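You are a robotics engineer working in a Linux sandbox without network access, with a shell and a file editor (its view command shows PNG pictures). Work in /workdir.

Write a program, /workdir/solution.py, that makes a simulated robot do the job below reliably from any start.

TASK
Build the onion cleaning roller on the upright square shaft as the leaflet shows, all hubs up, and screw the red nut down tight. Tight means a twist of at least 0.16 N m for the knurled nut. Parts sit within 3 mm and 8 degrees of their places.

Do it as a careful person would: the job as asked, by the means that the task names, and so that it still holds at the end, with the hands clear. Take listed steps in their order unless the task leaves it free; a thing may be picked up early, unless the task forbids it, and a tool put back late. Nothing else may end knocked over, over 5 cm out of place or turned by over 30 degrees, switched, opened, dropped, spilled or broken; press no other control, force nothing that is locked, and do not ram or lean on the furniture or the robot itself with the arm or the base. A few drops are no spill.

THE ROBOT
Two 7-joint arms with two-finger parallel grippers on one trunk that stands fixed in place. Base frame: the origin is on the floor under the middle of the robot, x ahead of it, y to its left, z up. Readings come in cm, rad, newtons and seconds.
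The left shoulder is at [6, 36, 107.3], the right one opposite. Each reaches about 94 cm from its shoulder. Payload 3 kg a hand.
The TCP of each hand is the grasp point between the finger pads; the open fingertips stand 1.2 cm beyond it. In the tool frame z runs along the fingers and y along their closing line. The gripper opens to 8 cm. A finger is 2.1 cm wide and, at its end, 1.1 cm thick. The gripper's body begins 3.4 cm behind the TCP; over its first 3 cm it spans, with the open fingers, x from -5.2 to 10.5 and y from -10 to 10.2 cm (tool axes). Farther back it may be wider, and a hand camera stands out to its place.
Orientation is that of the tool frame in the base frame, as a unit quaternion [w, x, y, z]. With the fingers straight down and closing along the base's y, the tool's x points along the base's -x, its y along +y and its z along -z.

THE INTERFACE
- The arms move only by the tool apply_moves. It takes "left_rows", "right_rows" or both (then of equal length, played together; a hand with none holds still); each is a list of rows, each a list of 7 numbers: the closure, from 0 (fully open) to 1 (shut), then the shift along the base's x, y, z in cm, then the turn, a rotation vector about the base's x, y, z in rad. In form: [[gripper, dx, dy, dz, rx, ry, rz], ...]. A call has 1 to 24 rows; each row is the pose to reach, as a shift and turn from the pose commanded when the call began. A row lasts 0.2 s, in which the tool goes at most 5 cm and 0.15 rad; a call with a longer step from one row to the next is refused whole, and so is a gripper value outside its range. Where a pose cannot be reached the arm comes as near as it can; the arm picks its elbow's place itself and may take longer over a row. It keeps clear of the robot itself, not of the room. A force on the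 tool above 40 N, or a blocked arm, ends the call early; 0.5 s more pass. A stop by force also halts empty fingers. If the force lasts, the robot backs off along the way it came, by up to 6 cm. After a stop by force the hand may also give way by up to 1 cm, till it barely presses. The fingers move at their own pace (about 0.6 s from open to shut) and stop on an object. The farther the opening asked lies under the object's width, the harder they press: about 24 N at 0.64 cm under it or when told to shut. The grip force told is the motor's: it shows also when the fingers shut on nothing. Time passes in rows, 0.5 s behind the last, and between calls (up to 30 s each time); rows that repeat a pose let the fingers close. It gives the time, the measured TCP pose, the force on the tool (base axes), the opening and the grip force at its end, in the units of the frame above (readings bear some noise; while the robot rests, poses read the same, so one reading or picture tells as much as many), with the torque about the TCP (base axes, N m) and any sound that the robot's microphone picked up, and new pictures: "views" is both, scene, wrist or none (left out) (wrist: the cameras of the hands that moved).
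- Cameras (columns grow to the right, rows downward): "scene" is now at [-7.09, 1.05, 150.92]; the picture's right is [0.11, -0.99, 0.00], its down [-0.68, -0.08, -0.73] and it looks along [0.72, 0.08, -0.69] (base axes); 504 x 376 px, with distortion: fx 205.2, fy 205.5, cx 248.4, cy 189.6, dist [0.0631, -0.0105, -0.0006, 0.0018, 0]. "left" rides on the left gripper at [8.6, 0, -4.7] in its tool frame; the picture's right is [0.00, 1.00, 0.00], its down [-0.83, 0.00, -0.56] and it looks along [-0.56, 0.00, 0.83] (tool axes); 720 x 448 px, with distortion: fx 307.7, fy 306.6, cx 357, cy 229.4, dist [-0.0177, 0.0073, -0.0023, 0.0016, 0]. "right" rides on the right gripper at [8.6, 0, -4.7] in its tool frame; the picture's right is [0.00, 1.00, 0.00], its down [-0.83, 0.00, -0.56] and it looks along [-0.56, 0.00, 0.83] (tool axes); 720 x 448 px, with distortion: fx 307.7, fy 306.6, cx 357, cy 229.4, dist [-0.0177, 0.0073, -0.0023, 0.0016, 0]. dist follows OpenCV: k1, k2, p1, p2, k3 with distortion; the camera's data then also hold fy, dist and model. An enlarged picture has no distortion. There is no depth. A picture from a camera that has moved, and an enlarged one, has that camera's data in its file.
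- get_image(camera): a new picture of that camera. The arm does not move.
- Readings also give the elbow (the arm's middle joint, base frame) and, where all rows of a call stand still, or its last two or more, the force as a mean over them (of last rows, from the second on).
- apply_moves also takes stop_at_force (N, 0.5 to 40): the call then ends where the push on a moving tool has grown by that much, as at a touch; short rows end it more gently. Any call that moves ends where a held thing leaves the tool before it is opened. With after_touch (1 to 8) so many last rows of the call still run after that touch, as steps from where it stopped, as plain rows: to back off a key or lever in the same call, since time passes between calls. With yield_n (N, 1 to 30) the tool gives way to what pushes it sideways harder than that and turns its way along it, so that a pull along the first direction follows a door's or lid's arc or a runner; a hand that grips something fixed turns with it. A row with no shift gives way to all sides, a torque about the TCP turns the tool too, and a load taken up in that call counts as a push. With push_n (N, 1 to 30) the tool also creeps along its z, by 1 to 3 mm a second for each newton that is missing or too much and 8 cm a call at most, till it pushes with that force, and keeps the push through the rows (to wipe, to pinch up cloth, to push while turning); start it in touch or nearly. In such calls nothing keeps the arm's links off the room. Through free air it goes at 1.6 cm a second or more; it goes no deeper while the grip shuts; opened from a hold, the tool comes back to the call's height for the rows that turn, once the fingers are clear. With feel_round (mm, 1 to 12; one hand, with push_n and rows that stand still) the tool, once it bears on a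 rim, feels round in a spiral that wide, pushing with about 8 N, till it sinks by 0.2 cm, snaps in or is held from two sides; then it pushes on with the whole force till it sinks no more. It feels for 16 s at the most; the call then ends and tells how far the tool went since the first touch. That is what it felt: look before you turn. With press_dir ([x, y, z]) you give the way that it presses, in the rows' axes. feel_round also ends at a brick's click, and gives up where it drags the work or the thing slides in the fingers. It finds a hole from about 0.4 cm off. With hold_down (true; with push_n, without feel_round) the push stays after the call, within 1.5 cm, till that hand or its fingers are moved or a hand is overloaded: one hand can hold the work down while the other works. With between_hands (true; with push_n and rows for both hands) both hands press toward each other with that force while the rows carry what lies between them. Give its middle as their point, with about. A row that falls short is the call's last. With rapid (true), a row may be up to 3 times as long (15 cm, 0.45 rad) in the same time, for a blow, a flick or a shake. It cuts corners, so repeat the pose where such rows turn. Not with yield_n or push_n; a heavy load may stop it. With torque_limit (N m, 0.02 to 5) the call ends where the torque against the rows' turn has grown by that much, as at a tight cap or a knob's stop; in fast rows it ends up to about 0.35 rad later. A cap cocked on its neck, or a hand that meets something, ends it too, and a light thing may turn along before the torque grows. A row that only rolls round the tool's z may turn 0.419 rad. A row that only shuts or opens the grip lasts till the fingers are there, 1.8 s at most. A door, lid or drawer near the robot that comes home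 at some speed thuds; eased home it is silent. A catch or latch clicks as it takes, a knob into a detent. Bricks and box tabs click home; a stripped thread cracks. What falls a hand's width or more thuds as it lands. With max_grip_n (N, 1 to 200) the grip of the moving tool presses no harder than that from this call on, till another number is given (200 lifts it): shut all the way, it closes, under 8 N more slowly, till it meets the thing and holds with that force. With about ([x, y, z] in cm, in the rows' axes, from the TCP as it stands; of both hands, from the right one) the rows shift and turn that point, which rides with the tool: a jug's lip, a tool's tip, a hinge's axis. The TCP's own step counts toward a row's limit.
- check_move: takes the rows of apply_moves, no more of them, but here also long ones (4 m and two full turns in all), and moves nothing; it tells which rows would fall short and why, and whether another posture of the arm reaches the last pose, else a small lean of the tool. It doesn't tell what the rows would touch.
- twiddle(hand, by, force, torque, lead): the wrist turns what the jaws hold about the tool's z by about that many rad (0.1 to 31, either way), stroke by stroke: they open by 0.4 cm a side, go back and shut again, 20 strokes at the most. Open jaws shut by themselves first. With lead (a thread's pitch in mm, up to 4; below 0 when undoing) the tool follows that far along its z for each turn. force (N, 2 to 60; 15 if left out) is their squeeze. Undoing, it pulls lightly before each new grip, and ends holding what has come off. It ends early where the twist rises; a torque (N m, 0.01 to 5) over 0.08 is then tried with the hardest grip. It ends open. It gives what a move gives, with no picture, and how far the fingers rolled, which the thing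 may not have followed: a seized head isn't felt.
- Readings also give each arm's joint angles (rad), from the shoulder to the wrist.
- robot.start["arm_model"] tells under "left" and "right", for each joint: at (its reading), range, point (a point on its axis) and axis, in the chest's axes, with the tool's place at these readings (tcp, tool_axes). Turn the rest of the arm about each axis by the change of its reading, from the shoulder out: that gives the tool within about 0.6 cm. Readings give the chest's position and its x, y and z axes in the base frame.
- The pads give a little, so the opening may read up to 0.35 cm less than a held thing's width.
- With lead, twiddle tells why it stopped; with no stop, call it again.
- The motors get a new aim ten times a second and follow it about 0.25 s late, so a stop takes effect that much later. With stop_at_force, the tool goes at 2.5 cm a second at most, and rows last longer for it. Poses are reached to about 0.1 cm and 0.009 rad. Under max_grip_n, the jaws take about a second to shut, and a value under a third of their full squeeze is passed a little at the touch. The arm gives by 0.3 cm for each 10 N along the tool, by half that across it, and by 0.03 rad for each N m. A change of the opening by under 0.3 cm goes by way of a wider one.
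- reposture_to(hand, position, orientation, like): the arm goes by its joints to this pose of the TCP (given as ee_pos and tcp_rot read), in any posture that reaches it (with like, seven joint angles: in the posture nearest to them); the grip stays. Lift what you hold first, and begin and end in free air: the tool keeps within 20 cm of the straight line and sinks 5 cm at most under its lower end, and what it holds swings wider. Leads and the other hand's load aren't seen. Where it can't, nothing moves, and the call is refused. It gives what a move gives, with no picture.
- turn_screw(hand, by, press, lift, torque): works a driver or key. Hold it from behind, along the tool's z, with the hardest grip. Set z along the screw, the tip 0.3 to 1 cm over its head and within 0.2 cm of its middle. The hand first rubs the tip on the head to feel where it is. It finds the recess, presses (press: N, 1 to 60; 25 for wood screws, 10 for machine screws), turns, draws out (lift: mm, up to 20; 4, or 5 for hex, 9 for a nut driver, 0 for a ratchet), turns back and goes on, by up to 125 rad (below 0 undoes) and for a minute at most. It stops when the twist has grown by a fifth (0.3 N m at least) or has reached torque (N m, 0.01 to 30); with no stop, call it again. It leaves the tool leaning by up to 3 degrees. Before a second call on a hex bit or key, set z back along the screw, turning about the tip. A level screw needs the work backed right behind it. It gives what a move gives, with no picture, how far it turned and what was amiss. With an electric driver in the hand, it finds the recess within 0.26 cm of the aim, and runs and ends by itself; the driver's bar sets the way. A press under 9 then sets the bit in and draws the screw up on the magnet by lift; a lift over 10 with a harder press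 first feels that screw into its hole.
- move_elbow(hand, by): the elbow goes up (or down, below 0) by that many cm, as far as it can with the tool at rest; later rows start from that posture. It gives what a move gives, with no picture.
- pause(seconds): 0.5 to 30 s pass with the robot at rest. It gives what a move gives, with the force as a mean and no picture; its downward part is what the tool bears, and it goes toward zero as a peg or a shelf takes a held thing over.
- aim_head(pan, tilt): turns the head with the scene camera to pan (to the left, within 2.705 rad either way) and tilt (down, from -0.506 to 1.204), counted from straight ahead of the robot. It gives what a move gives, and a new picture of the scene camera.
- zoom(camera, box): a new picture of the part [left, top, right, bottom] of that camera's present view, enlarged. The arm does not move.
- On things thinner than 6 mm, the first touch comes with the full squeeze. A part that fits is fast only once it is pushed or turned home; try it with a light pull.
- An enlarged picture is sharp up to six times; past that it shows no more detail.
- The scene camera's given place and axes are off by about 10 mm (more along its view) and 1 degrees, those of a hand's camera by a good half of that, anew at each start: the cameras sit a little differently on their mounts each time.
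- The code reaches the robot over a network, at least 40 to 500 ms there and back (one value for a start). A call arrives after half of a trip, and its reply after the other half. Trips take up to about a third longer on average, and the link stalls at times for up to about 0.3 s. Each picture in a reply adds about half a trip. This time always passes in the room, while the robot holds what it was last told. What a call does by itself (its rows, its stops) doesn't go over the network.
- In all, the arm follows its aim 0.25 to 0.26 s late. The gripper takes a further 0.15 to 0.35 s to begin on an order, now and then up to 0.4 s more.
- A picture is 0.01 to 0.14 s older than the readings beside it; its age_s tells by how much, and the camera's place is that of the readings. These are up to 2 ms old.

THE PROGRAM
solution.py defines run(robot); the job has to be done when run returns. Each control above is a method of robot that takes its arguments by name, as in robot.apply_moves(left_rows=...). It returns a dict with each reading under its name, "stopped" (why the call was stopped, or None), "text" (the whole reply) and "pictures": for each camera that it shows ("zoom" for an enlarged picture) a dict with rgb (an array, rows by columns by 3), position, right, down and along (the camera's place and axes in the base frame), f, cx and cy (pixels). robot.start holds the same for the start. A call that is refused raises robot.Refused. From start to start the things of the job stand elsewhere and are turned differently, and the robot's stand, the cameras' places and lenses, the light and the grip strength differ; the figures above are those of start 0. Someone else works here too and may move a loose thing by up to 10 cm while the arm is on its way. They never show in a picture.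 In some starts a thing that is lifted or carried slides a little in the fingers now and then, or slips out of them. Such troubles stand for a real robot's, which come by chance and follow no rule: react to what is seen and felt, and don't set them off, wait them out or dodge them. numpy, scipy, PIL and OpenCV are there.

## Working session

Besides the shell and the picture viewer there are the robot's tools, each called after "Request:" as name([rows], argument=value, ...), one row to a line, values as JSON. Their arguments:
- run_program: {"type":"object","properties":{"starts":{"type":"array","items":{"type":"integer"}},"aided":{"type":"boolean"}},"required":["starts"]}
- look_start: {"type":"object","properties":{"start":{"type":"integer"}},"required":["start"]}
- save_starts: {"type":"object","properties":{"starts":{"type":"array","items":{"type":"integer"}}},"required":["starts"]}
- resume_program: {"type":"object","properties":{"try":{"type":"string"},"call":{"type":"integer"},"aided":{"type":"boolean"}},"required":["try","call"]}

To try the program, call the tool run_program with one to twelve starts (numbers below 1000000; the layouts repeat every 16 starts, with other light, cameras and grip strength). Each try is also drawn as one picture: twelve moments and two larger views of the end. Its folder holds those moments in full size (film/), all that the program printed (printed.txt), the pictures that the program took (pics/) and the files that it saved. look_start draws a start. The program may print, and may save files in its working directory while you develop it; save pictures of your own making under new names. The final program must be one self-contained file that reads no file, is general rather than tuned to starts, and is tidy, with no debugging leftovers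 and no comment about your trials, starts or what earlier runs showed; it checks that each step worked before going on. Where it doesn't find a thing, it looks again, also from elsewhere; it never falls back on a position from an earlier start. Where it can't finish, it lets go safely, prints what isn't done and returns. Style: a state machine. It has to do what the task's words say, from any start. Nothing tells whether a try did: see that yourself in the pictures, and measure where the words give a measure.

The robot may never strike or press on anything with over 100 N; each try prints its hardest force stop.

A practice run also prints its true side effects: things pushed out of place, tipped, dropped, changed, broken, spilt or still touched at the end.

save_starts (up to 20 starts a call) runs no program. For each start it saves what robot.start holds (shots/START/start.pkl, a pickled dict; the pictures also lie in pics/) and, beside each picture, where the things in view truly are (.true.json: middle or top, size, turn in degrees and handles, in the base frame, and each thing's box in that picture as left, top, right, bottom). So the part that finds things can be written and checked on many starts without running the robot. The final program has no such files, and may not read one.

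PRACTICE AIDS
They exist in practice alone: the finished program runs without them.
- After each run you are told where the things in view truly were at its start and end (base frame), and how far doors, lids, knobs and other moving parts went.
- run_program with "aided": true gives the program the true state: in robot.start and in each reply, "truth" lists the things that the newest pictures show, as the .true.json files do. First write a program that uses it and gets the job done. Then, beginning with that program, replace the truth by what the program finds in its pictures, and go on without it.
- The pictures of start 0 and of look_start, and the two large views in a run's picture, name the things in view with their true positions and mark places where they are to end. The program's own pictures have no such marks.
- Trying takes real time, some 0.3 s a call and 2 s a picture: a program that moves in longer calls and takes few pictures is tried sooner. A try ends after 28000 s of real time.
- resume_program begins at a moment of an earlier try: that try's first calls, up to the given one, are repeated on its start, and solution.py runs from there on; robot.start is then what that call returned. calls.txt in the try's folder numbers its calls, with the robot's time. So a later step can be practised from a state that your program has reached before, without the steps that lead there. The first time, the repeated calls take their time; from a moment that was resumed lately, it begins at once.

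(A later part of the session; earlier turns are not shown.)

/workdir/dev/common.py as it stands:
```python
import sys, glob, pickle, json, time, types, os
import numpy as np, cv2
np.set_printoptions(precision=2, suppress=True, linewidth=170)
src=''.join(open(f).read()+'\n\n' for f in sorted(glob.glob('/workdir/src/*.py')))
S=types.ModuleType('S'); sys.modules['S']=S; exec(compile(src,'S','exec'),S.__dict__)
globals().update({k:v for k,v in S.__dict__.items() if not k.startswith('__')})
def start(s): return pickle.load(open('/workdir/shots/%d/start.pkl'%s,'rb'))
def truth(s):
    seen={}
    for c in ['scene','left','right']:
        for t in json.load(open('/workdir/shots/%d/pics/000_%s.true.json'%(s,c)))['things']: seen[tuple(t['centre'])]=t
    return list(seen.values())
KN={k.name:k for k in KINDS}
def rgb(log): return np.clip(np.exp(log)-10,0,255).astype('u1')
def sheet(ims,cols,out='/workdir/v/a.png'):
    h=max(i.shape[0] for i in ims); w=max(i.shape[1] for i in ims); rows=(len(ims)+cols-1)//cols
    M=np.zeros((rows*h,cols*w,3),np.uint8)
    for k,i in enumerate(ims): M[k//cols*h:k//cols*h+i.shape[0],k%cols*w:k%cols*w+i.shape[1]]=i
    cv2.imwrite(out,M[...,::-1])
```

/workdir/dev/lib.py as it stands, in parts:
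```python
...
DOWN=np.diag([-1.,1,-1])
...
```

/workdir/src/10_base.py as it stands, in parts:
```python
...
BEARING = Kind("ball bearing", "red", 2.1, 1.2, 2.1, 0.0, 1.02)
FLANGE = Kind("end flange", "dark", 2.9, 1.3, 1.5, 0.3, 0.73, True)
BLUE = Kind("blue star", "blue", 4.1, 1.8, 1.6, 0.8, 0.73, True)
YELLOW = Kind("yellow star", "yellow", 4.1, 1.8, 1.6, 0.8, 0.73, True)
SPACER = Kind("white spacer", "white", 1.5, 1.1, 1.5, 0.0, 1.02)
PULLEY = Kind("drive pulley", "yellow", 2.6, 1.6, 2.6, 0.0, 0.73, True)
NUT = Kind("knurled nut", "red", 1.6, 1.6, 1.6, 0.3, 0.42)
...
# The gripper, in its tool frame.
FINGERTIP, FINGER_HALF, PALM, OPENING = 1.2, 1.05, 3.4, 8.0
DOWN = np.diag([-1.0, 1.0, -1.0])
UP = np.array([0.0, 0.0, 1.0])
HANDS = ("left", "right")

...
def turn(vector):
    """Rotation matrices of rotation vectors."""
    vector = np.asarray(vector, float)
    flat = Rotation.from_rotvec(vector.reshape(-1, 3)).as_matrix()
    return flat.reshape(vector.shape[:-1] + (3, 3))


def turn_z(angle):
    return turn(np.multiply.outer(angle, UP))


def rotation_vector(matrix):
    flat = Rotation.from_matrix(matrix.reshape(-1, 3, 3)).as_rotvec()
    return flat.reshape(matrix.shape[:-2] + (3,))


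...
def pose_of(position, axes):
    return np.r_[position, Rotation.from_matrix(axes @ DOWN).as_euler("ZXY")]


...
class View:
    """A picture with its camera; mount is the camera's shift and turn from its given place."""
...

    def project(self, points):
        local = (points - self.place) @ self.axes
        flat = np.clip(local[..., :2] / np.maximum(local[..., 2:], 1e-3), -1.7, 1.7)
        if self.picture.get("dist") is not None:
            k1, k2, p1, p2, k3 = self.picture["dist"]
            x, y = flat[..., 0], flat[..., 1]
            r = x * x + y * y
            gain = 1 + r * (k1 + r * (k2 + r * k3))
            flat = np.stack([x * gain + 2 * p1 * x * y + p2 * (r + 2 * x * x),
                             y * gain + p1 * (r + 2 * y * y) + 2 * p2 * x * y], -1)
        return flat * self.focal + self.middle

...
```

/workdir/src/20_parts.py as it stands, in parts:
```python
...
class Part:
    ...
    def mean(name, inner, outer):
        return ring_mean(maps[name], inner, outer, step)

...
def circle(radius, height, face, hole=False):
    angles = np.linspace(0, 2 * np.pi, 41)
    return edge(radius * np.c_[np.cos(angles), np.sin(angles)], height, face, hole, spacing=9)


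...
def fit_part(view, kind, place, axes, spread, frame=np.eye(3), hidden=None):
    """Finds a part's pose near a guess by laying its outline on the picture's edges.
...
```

View /workdir/v/a.png

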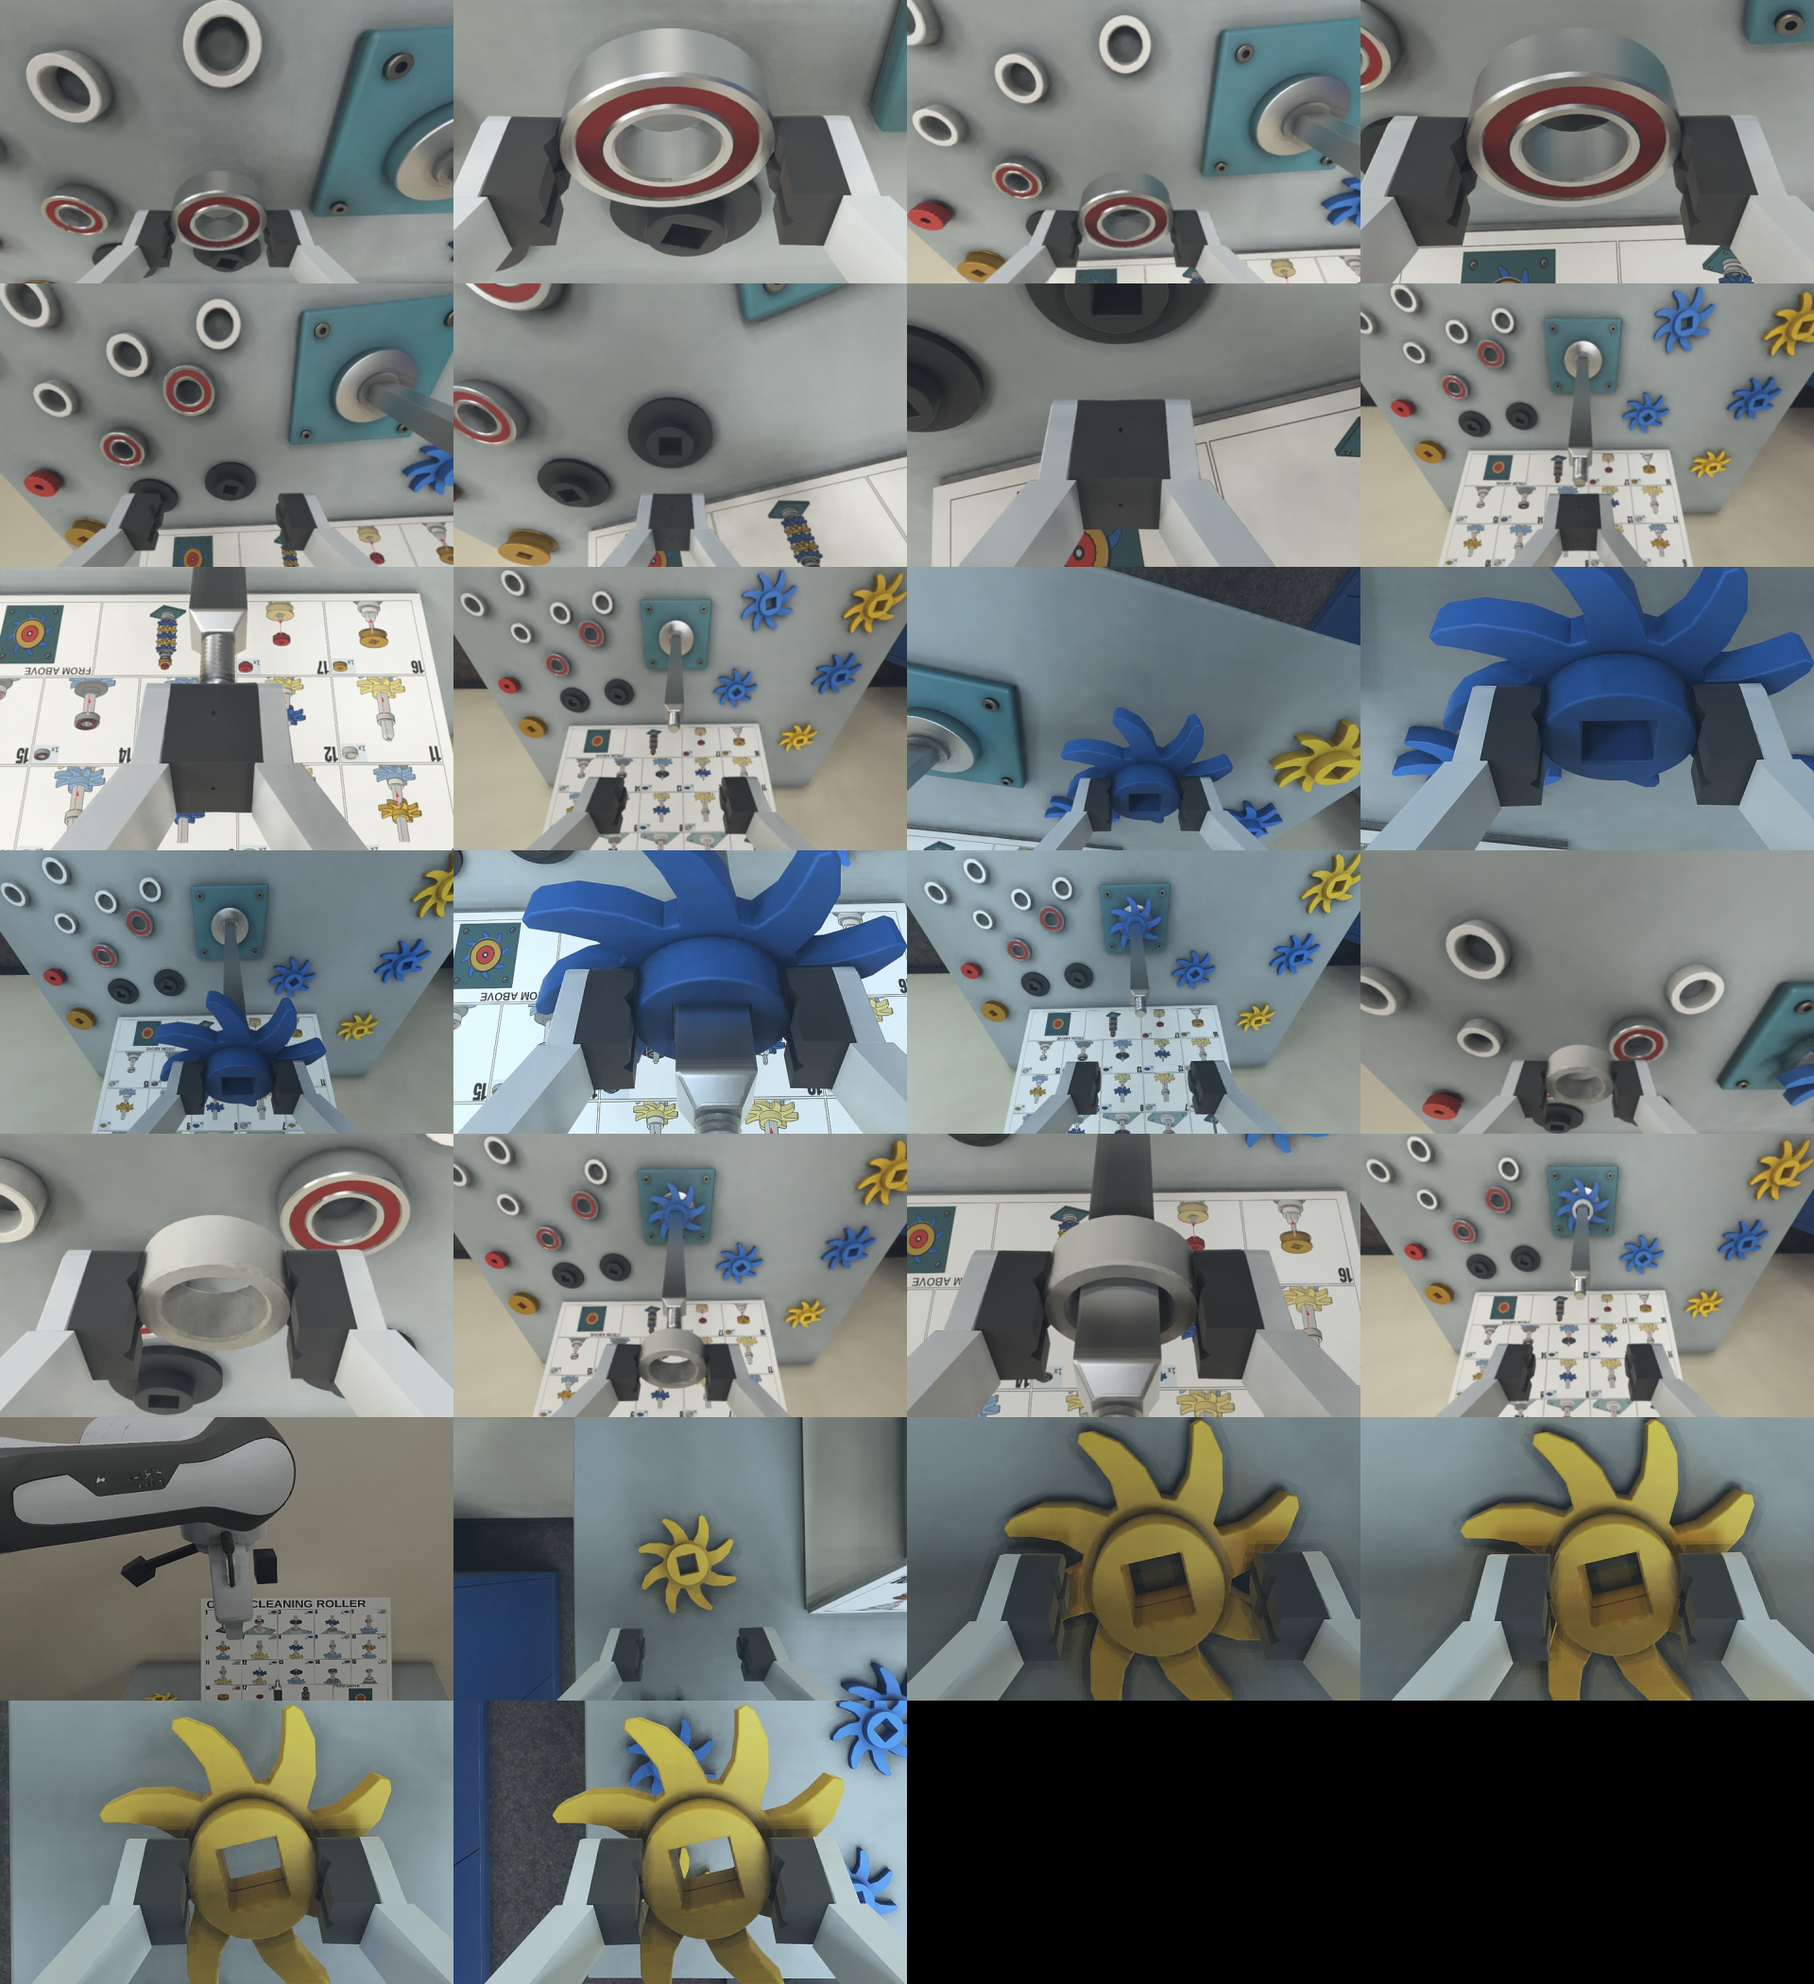

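View /workdir/start0/pics/000_left.png

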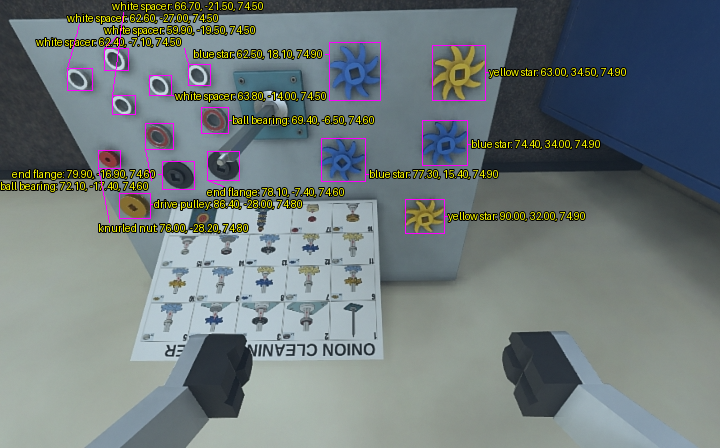

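```bash
cd /workdir/dev && cat e1.py && python3 - <<'E'
import re
p='/workdir/src/10_base.py'; s=open(p).read()
s=s.replace('''FINGERTIP, FINGER_HALF, PALM, OPENING = 1.2, 1.05, 3.4, 8.0
''','''FINGERTIP, FINGER_HALF, PALM, OPENING = 1.2, 1.05, 3.4, 8.0
CAMERA_PLACE = np.array([8.58, 0.0, -4.66])
CAMERA_AXES = np.array([[0, 1, 0], [-0.8267, 0, -0.5626], [-0.5626, 0, 0.8267]]).T
''')
s=s.replace('''    def project(self, points):
        local''','''    def tool(self):
        """The TCP and the tool's axes of the hand that took the picture."""
        axes = Rotation.from_matrix(self.given_axes @ CAMERA_AXES.T).as_matrix()
        return self.given_place - axes @ CAMERA_PLACE, axes

    def fingers(self, opening):
        """The pixels that the hand's own fingers cover."""
        tcp, axes = self.tool()
        mask = np.zeros(self.log.shape[:2], np.uint8)
        profile = ((-0.05, 1.3), (1.3, 1.3), (3.0, -3.0), (0.1, -3.0))
        for side in (-1, 1):
            corners = np.array([(x, side * (opening / 2 + y), z) for x in (-1.1, 1.1) for y, z in profile])
            pixels = self.project(tcp + corners @ axes.T).astype(np.int32)
            cv2.fillConvexPoly(mask, cv2.convexHull(pixels), 1)
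        return mask > 0

    def project(self, points):
        local''')
open(p,'w').write(s)
E
cat >> common.py <<'E'
def draw(view,kind,place,axes,hidden=None,col=(0,255,0)):
    im=np.ascontiguousarray(view.picture['rgb']).copy()
    if im.mean()<90: im=np.clip(im*1.5,0,255).astype('u1')
    if hidden is not None: im[hidden]=im[hidden]//2+np.array([60,0,60],'u1')
    eye=axes.T@(view.place-place)
    point,tangent,face,wall=np.moveaxis(OUTLINES[kind],1,0)
    vis=np.zeros(len(point),bool)
    for n in (face,wall): vis|=n@eye>np.sum(point*n,-1)+0.1
    for u in view.project(point[vis]@axes.T+place): cv2.circle(im,(int(u[0]*16),int(u[1]*16)),20,col,-1,cv2.LINE_AA,4)
    return im
E
cat > t2.py <<'E'
from common import *
ML=np.array([-0.4773,0.091,0.2719,-0.0097,-0.0124,0.0126])
T=truth(0); ims=[]
L=pickle.load(open('/workdir/runs/004_start0/log.pkl','rb'))
for i,k,xy in [(19,BLUE,(62.5,18.1)),(21,YELLOW,(63,34.5)),(24,SPACER,(63.8,-14)),(26,BEARING,(72.1,-17.4)),(28,FLANGE,(79.9,-16.9)),(30,NUT,(76,-28.2)),(32,PULLEY,(86.4,-28))]:
    e=L[i]; v=View(e['pic'],ML if e['hand']=='left' else np.zeros(6)); t=time.time()
    hid=v.fingers(8)
    p,a,sc=fit_part(v,k,np.r_[xy,74.0]+[.3,-.3,0],np.eye(3),[.8,.8,0 if e['hand']=='left' else .8,0,0,np.pi/4],hidden=hid)
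    tr=[t_ for t_ in T if np.hypot(*(np.array(t_['centre'][:2])-xy))<.5][0]
    print(k.name,p,np.degrees(np.arctan2(a[1,0],a[0,0])).round(1),round(sc,2),tr,round(time.time()-t,2))
    ims.append(draw(v,k,p,a,hid))
sheet(ims,2)
E
python3 t2.py
```

```text
def run(robot):
    b=Bot(robot)
    B=np.array([66.8,4.9,75.]); T=np.array([66.8,4.9,99.5])
    b.go('right',[50,-38,120],DOWN)
    h='left'
    for k,(p,R) in enumerate([([62,8,112],DOWN),([66,10,110],Rz(-1.2)@DOWN),([66,3,110],Rz(1.0)@DOWN),([70,5,110],Rz(2.3)@DOWN),([66,5,108],Ry(.45)@DOWN),([66.8,4.9,105],DOWN)]):
        print(robot.check_move(left_rows=b.rows(h,p,R,0,n=1))['text'])
        r=b.go(h,p,R); b.show(h,str(p)); 
        if k==0: print(r['text'])
        b.pic(h,'full'); b.zoomat(h,B,14,'base'); b.zoomat(h,T,5,'tip')
    r=robot.zoom(camera='scene',box=[200,80,320,170])
    b.go(h,[62.5,22,112],DOWN)
    b.go(h,[62.5,22,88],DOWN); b.show(h)
    b.pic(h,'full'); b.zoomat(h,[62.5,18.1,75],10,'blue')
    b.go(h,[63,34.5,82],DOWN); b.show(h)
    b.pic(h,'full'); b.zoomat(h,[63,34.5,75],10,'yellow')
    b.go(h,[55,34.5,115],DOWN,g=1.0); b.show(h); b.pic(h,'closed')
    h='right'
    b.go(h,[62.4,-12,110],DOWN)
    for nm,P in [('spacer',[63.8,-14,74.5]),('bearing',[72.1,-17.4,74.6]),('flange',[79.9,-16.9,74.6]),('nut',[76,-28.2,74.8]),('pulley',[86.4,-28,74.8])]:
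        p=np.array(P)+[-2,0,8]
        print(robot.check_move(right_rows=b.rows(h,p,DOWN,0,n=1))['text'])
        b.go(h,p,DOWN); b.show(h,nm); b.pic(h,'full'); b.zoomat(h,P,7,nm)
    r=robot.zoom(camera='scene',box=[260,120,380,210])
    b.save()
blue star [62.54 18.08 74.  ] 14.0 0.75 {'name': 'blue star', 'centre': [62.5, 18.1, 74.9], 'size': [8.2, 8.2, 1.8], 'yaw': -75.0, 'tilt': 0, 'foot_top_z': [74.0, 75.8], 'box': [615, 125, 675, 174]} 1.43
yellow star [62.95 34.47 74.  ] 6.1 0.73 {'name': 'yellow star', 'centre': [63.0, 34.5, 74.9], 'size': [8.2, 8.2, 1.8], 'yaw': -83.0, 'tilt': 0, 'foot_top_z': [74.0, 75.8], 'box': [709, 140, 727, 175]} 1.21
white spacer [ 63.3  -14.26  73.99] 0.0 0.53 {'name': 'white spacer', 'centre': [63.8, -14.0, 74.5], 'size': [3.0, 3.0, 1.1], 'yaw': -104.0, 'tilt': 0, 'foot_top_z': [74.0, 75.1], 'box': [444, 149, 463, 168]} 0.82
ball bearing [ 71.6  -17.72  74.07] 0.0 0.65 {'name': 'ball bearing', 'centre': [72.1, -17.4, 74.6], 'size': [4.2, 4.2, 1.2], 'yaw': -86.0, 'tilt': 0, 'foot_top_z': [74.0, 75.2], 'box': [415, 191, 439, 213]} 1.19
end flange [ 79.4  -17.19  74.01] -5.0 0.39 {'name': 'end flange', 'centre': [79.9, -16.9, 74.6], 'size': [5.8, 5.8, 1.3], 'yaw': -96.0, 'tilt': 0, 'foot_top_z': [74.0, 75.3], 'box': [409, 222, 439, 247]} 0.93
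knurled nut [ 75.54 -28.46  73.95] 0.0 0.57 {'name': 'knurled nut', 'centre': [76.0, -28.2, 74.8], 'size': [3.2, 3.2, 1.6], 'yaw': 94.0, 'tilt': 0, 'foot_top_z': [74.0, 75.6], 'box': [360, 213, 377, 229]} 0.78
drive pulley [ 85.9  -28.29  74.04] 26.7 0.52 {'name': 'drive pulley', 'centre': [86.4, -28.0, 74.8], 'size': [5.2, 5.2, 1.6], 'yaw': -63.0, 'tilt': 0, 'foot_top_z': [74.0, 75.6], 'box': [355, 250, 381, 273]} 0.87
```

View /workdir/v/a.png

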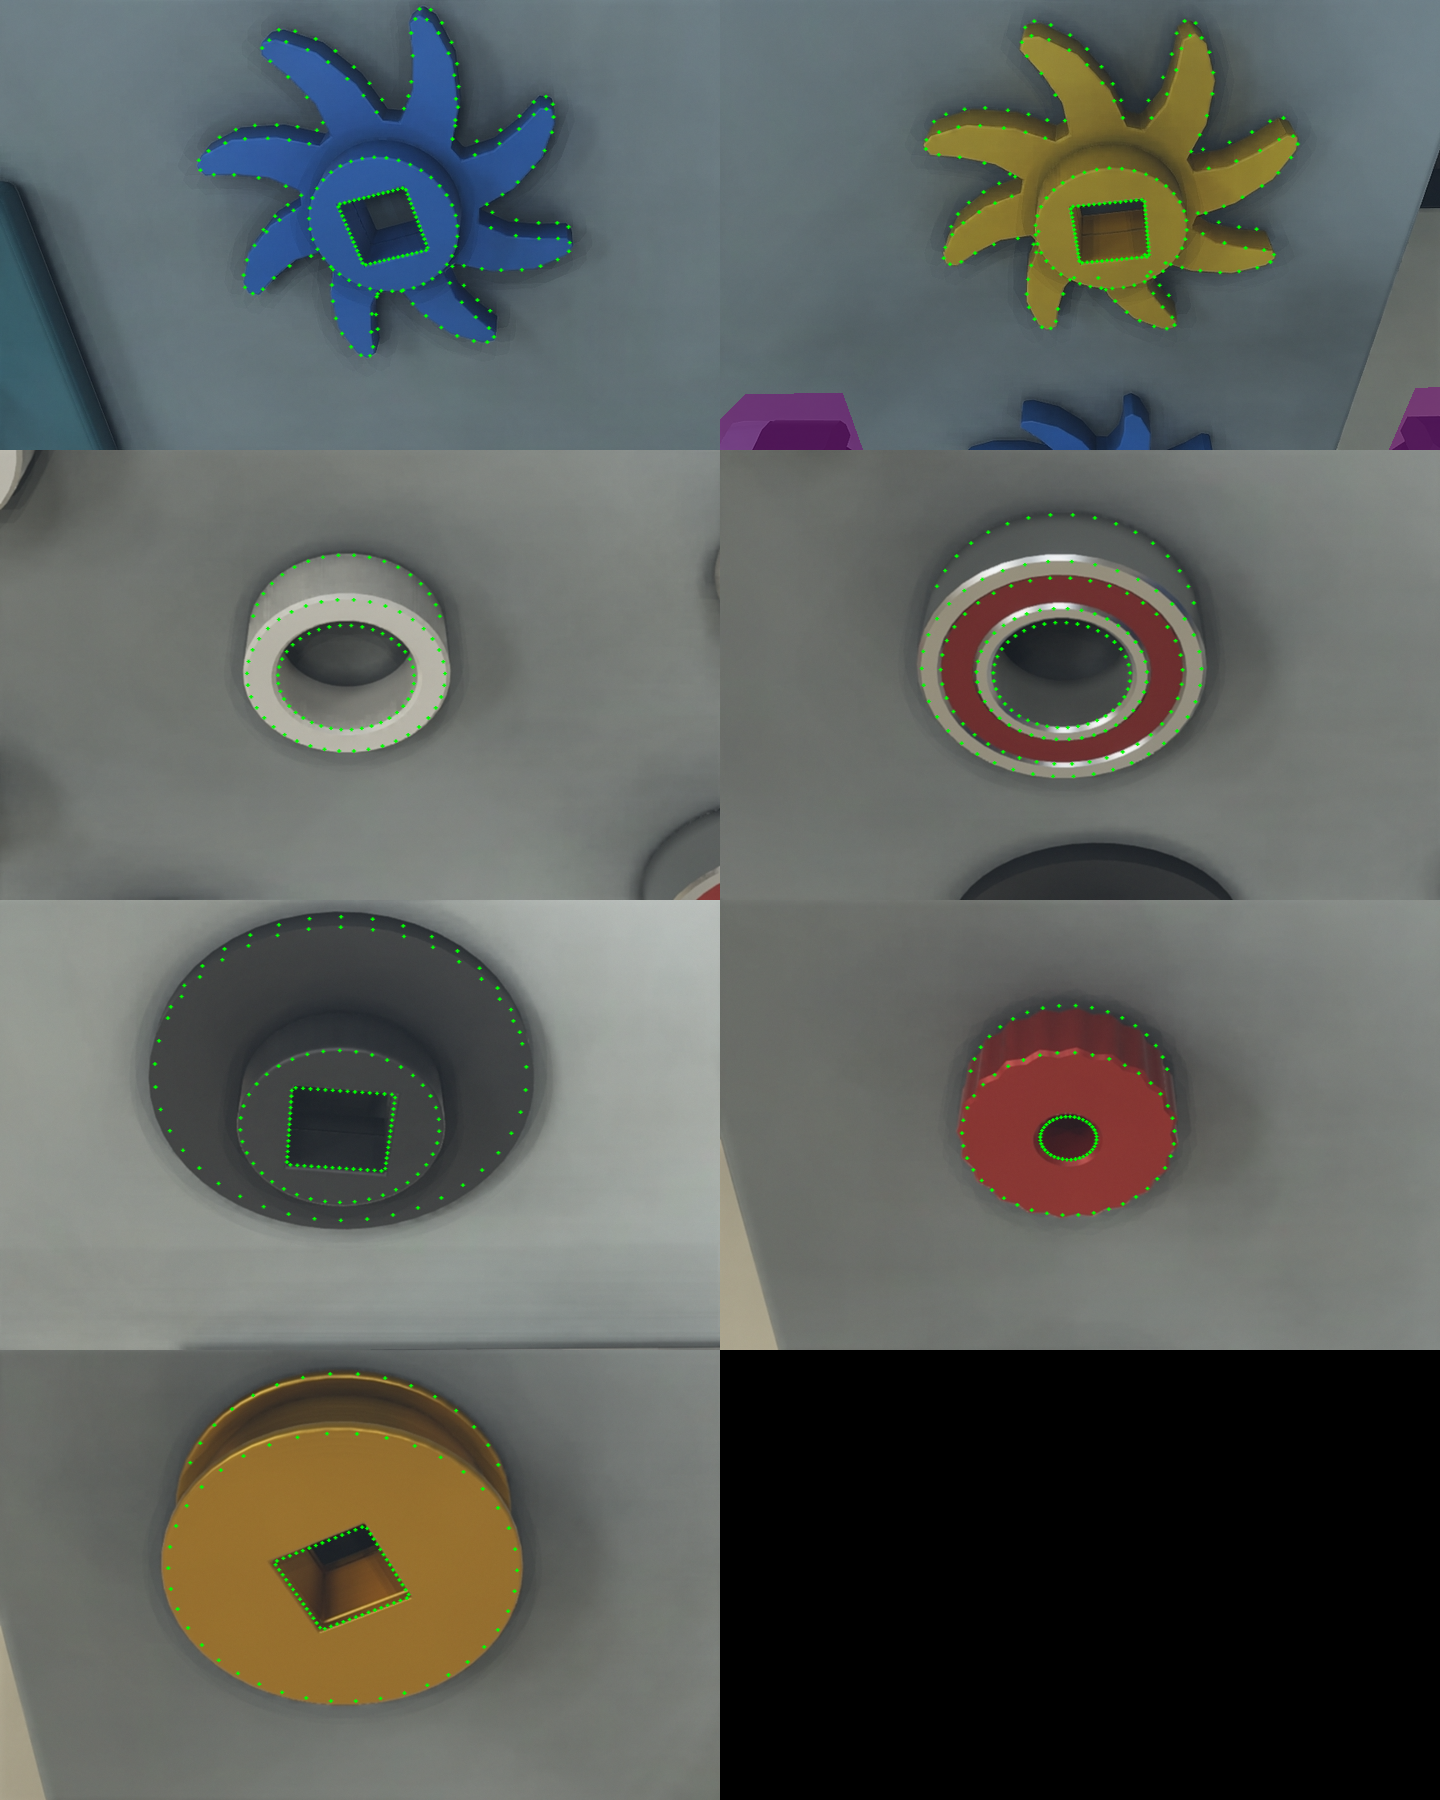

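```bash
cd /workdir/dev && cat > t3.py <<'E'
from common import *
ML=np.array([-0.4773,0.091,0.2719,-0.0097,-0.0124,0.0126]); MR=np.array([-.28,.4,.3,0,0,0])
ims=[]
for r,i,k in [('005',1,BEARING),('005',11,BLUE),('005',13,BLUE),('005',16,SPACER),('006',4,YELLOW),('006',5,YELLOW)]:
    e=pickle.load(open(f'/workdir/runs/{r}_start0/log.pkl','rb'))[i]; h=e['hand']
    v=View(e['pic'],ML if h=='left' else MR); t=time.time()
    hid=v.fingers(e['st'][h+'_gripper_width']); tcp,R=v.tool()
    lean=pose_of(tcp,R)[5]
    low=k.shoulder+.15+.5*np.sin(lean)
    guess=tcp+R@[-.55*(lean>.1),0,1.2]-UP*low
    p,a,sc=fit_part(v,k,guess,R@DOWN@turn([0,-lean,0]) if 0 else np.eye(3),[.8,.3,.6,.05,.3,np.pi/4],frame=turn_z(pose_of(tcp,R)[3]),hidden=hid)
    print(k.name,tcp,p-guess,np.degrees(rotation_vector(a)),round(sc,2),round(time.time()-t,2))
    ims.append(draw(v,k,p,a,hid))
sheet(ims,2)
E
python3 t3.py
```

```text
ball bearing [69.17 -7.51 78.74] [-0.15 -0.27 -0.35] [ 2.21 -1.66  0.  ] 0.34 1.37
blue star [62.53 18.09 81.04] [ 0.08 -0.01 -0.02] [ 0.03  0.03 13.98] 0.41 1.48
blue star [67.54  4.04 95.89] [ 0.09 -0.01 -0.02] [ 0.24  0.03 -1.38] 0.33 1.42
white spacer [ 63.76 -13.98  80.32] [ 0.82 -0.27 -0.34] [ 2.87 -1.91  0.  ] 0.21 0.87
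yellow star [86.34 31.92 81.4 ] [0.11 0.03 0.1 ] [ 0.03  0.28 12.17] 0.48 1.26
yellow star [ 74.99  32.07 100.18] [0.11 0.04 0.1 ] [ 0.18  0.42 12.13] 0.53 1.28
```

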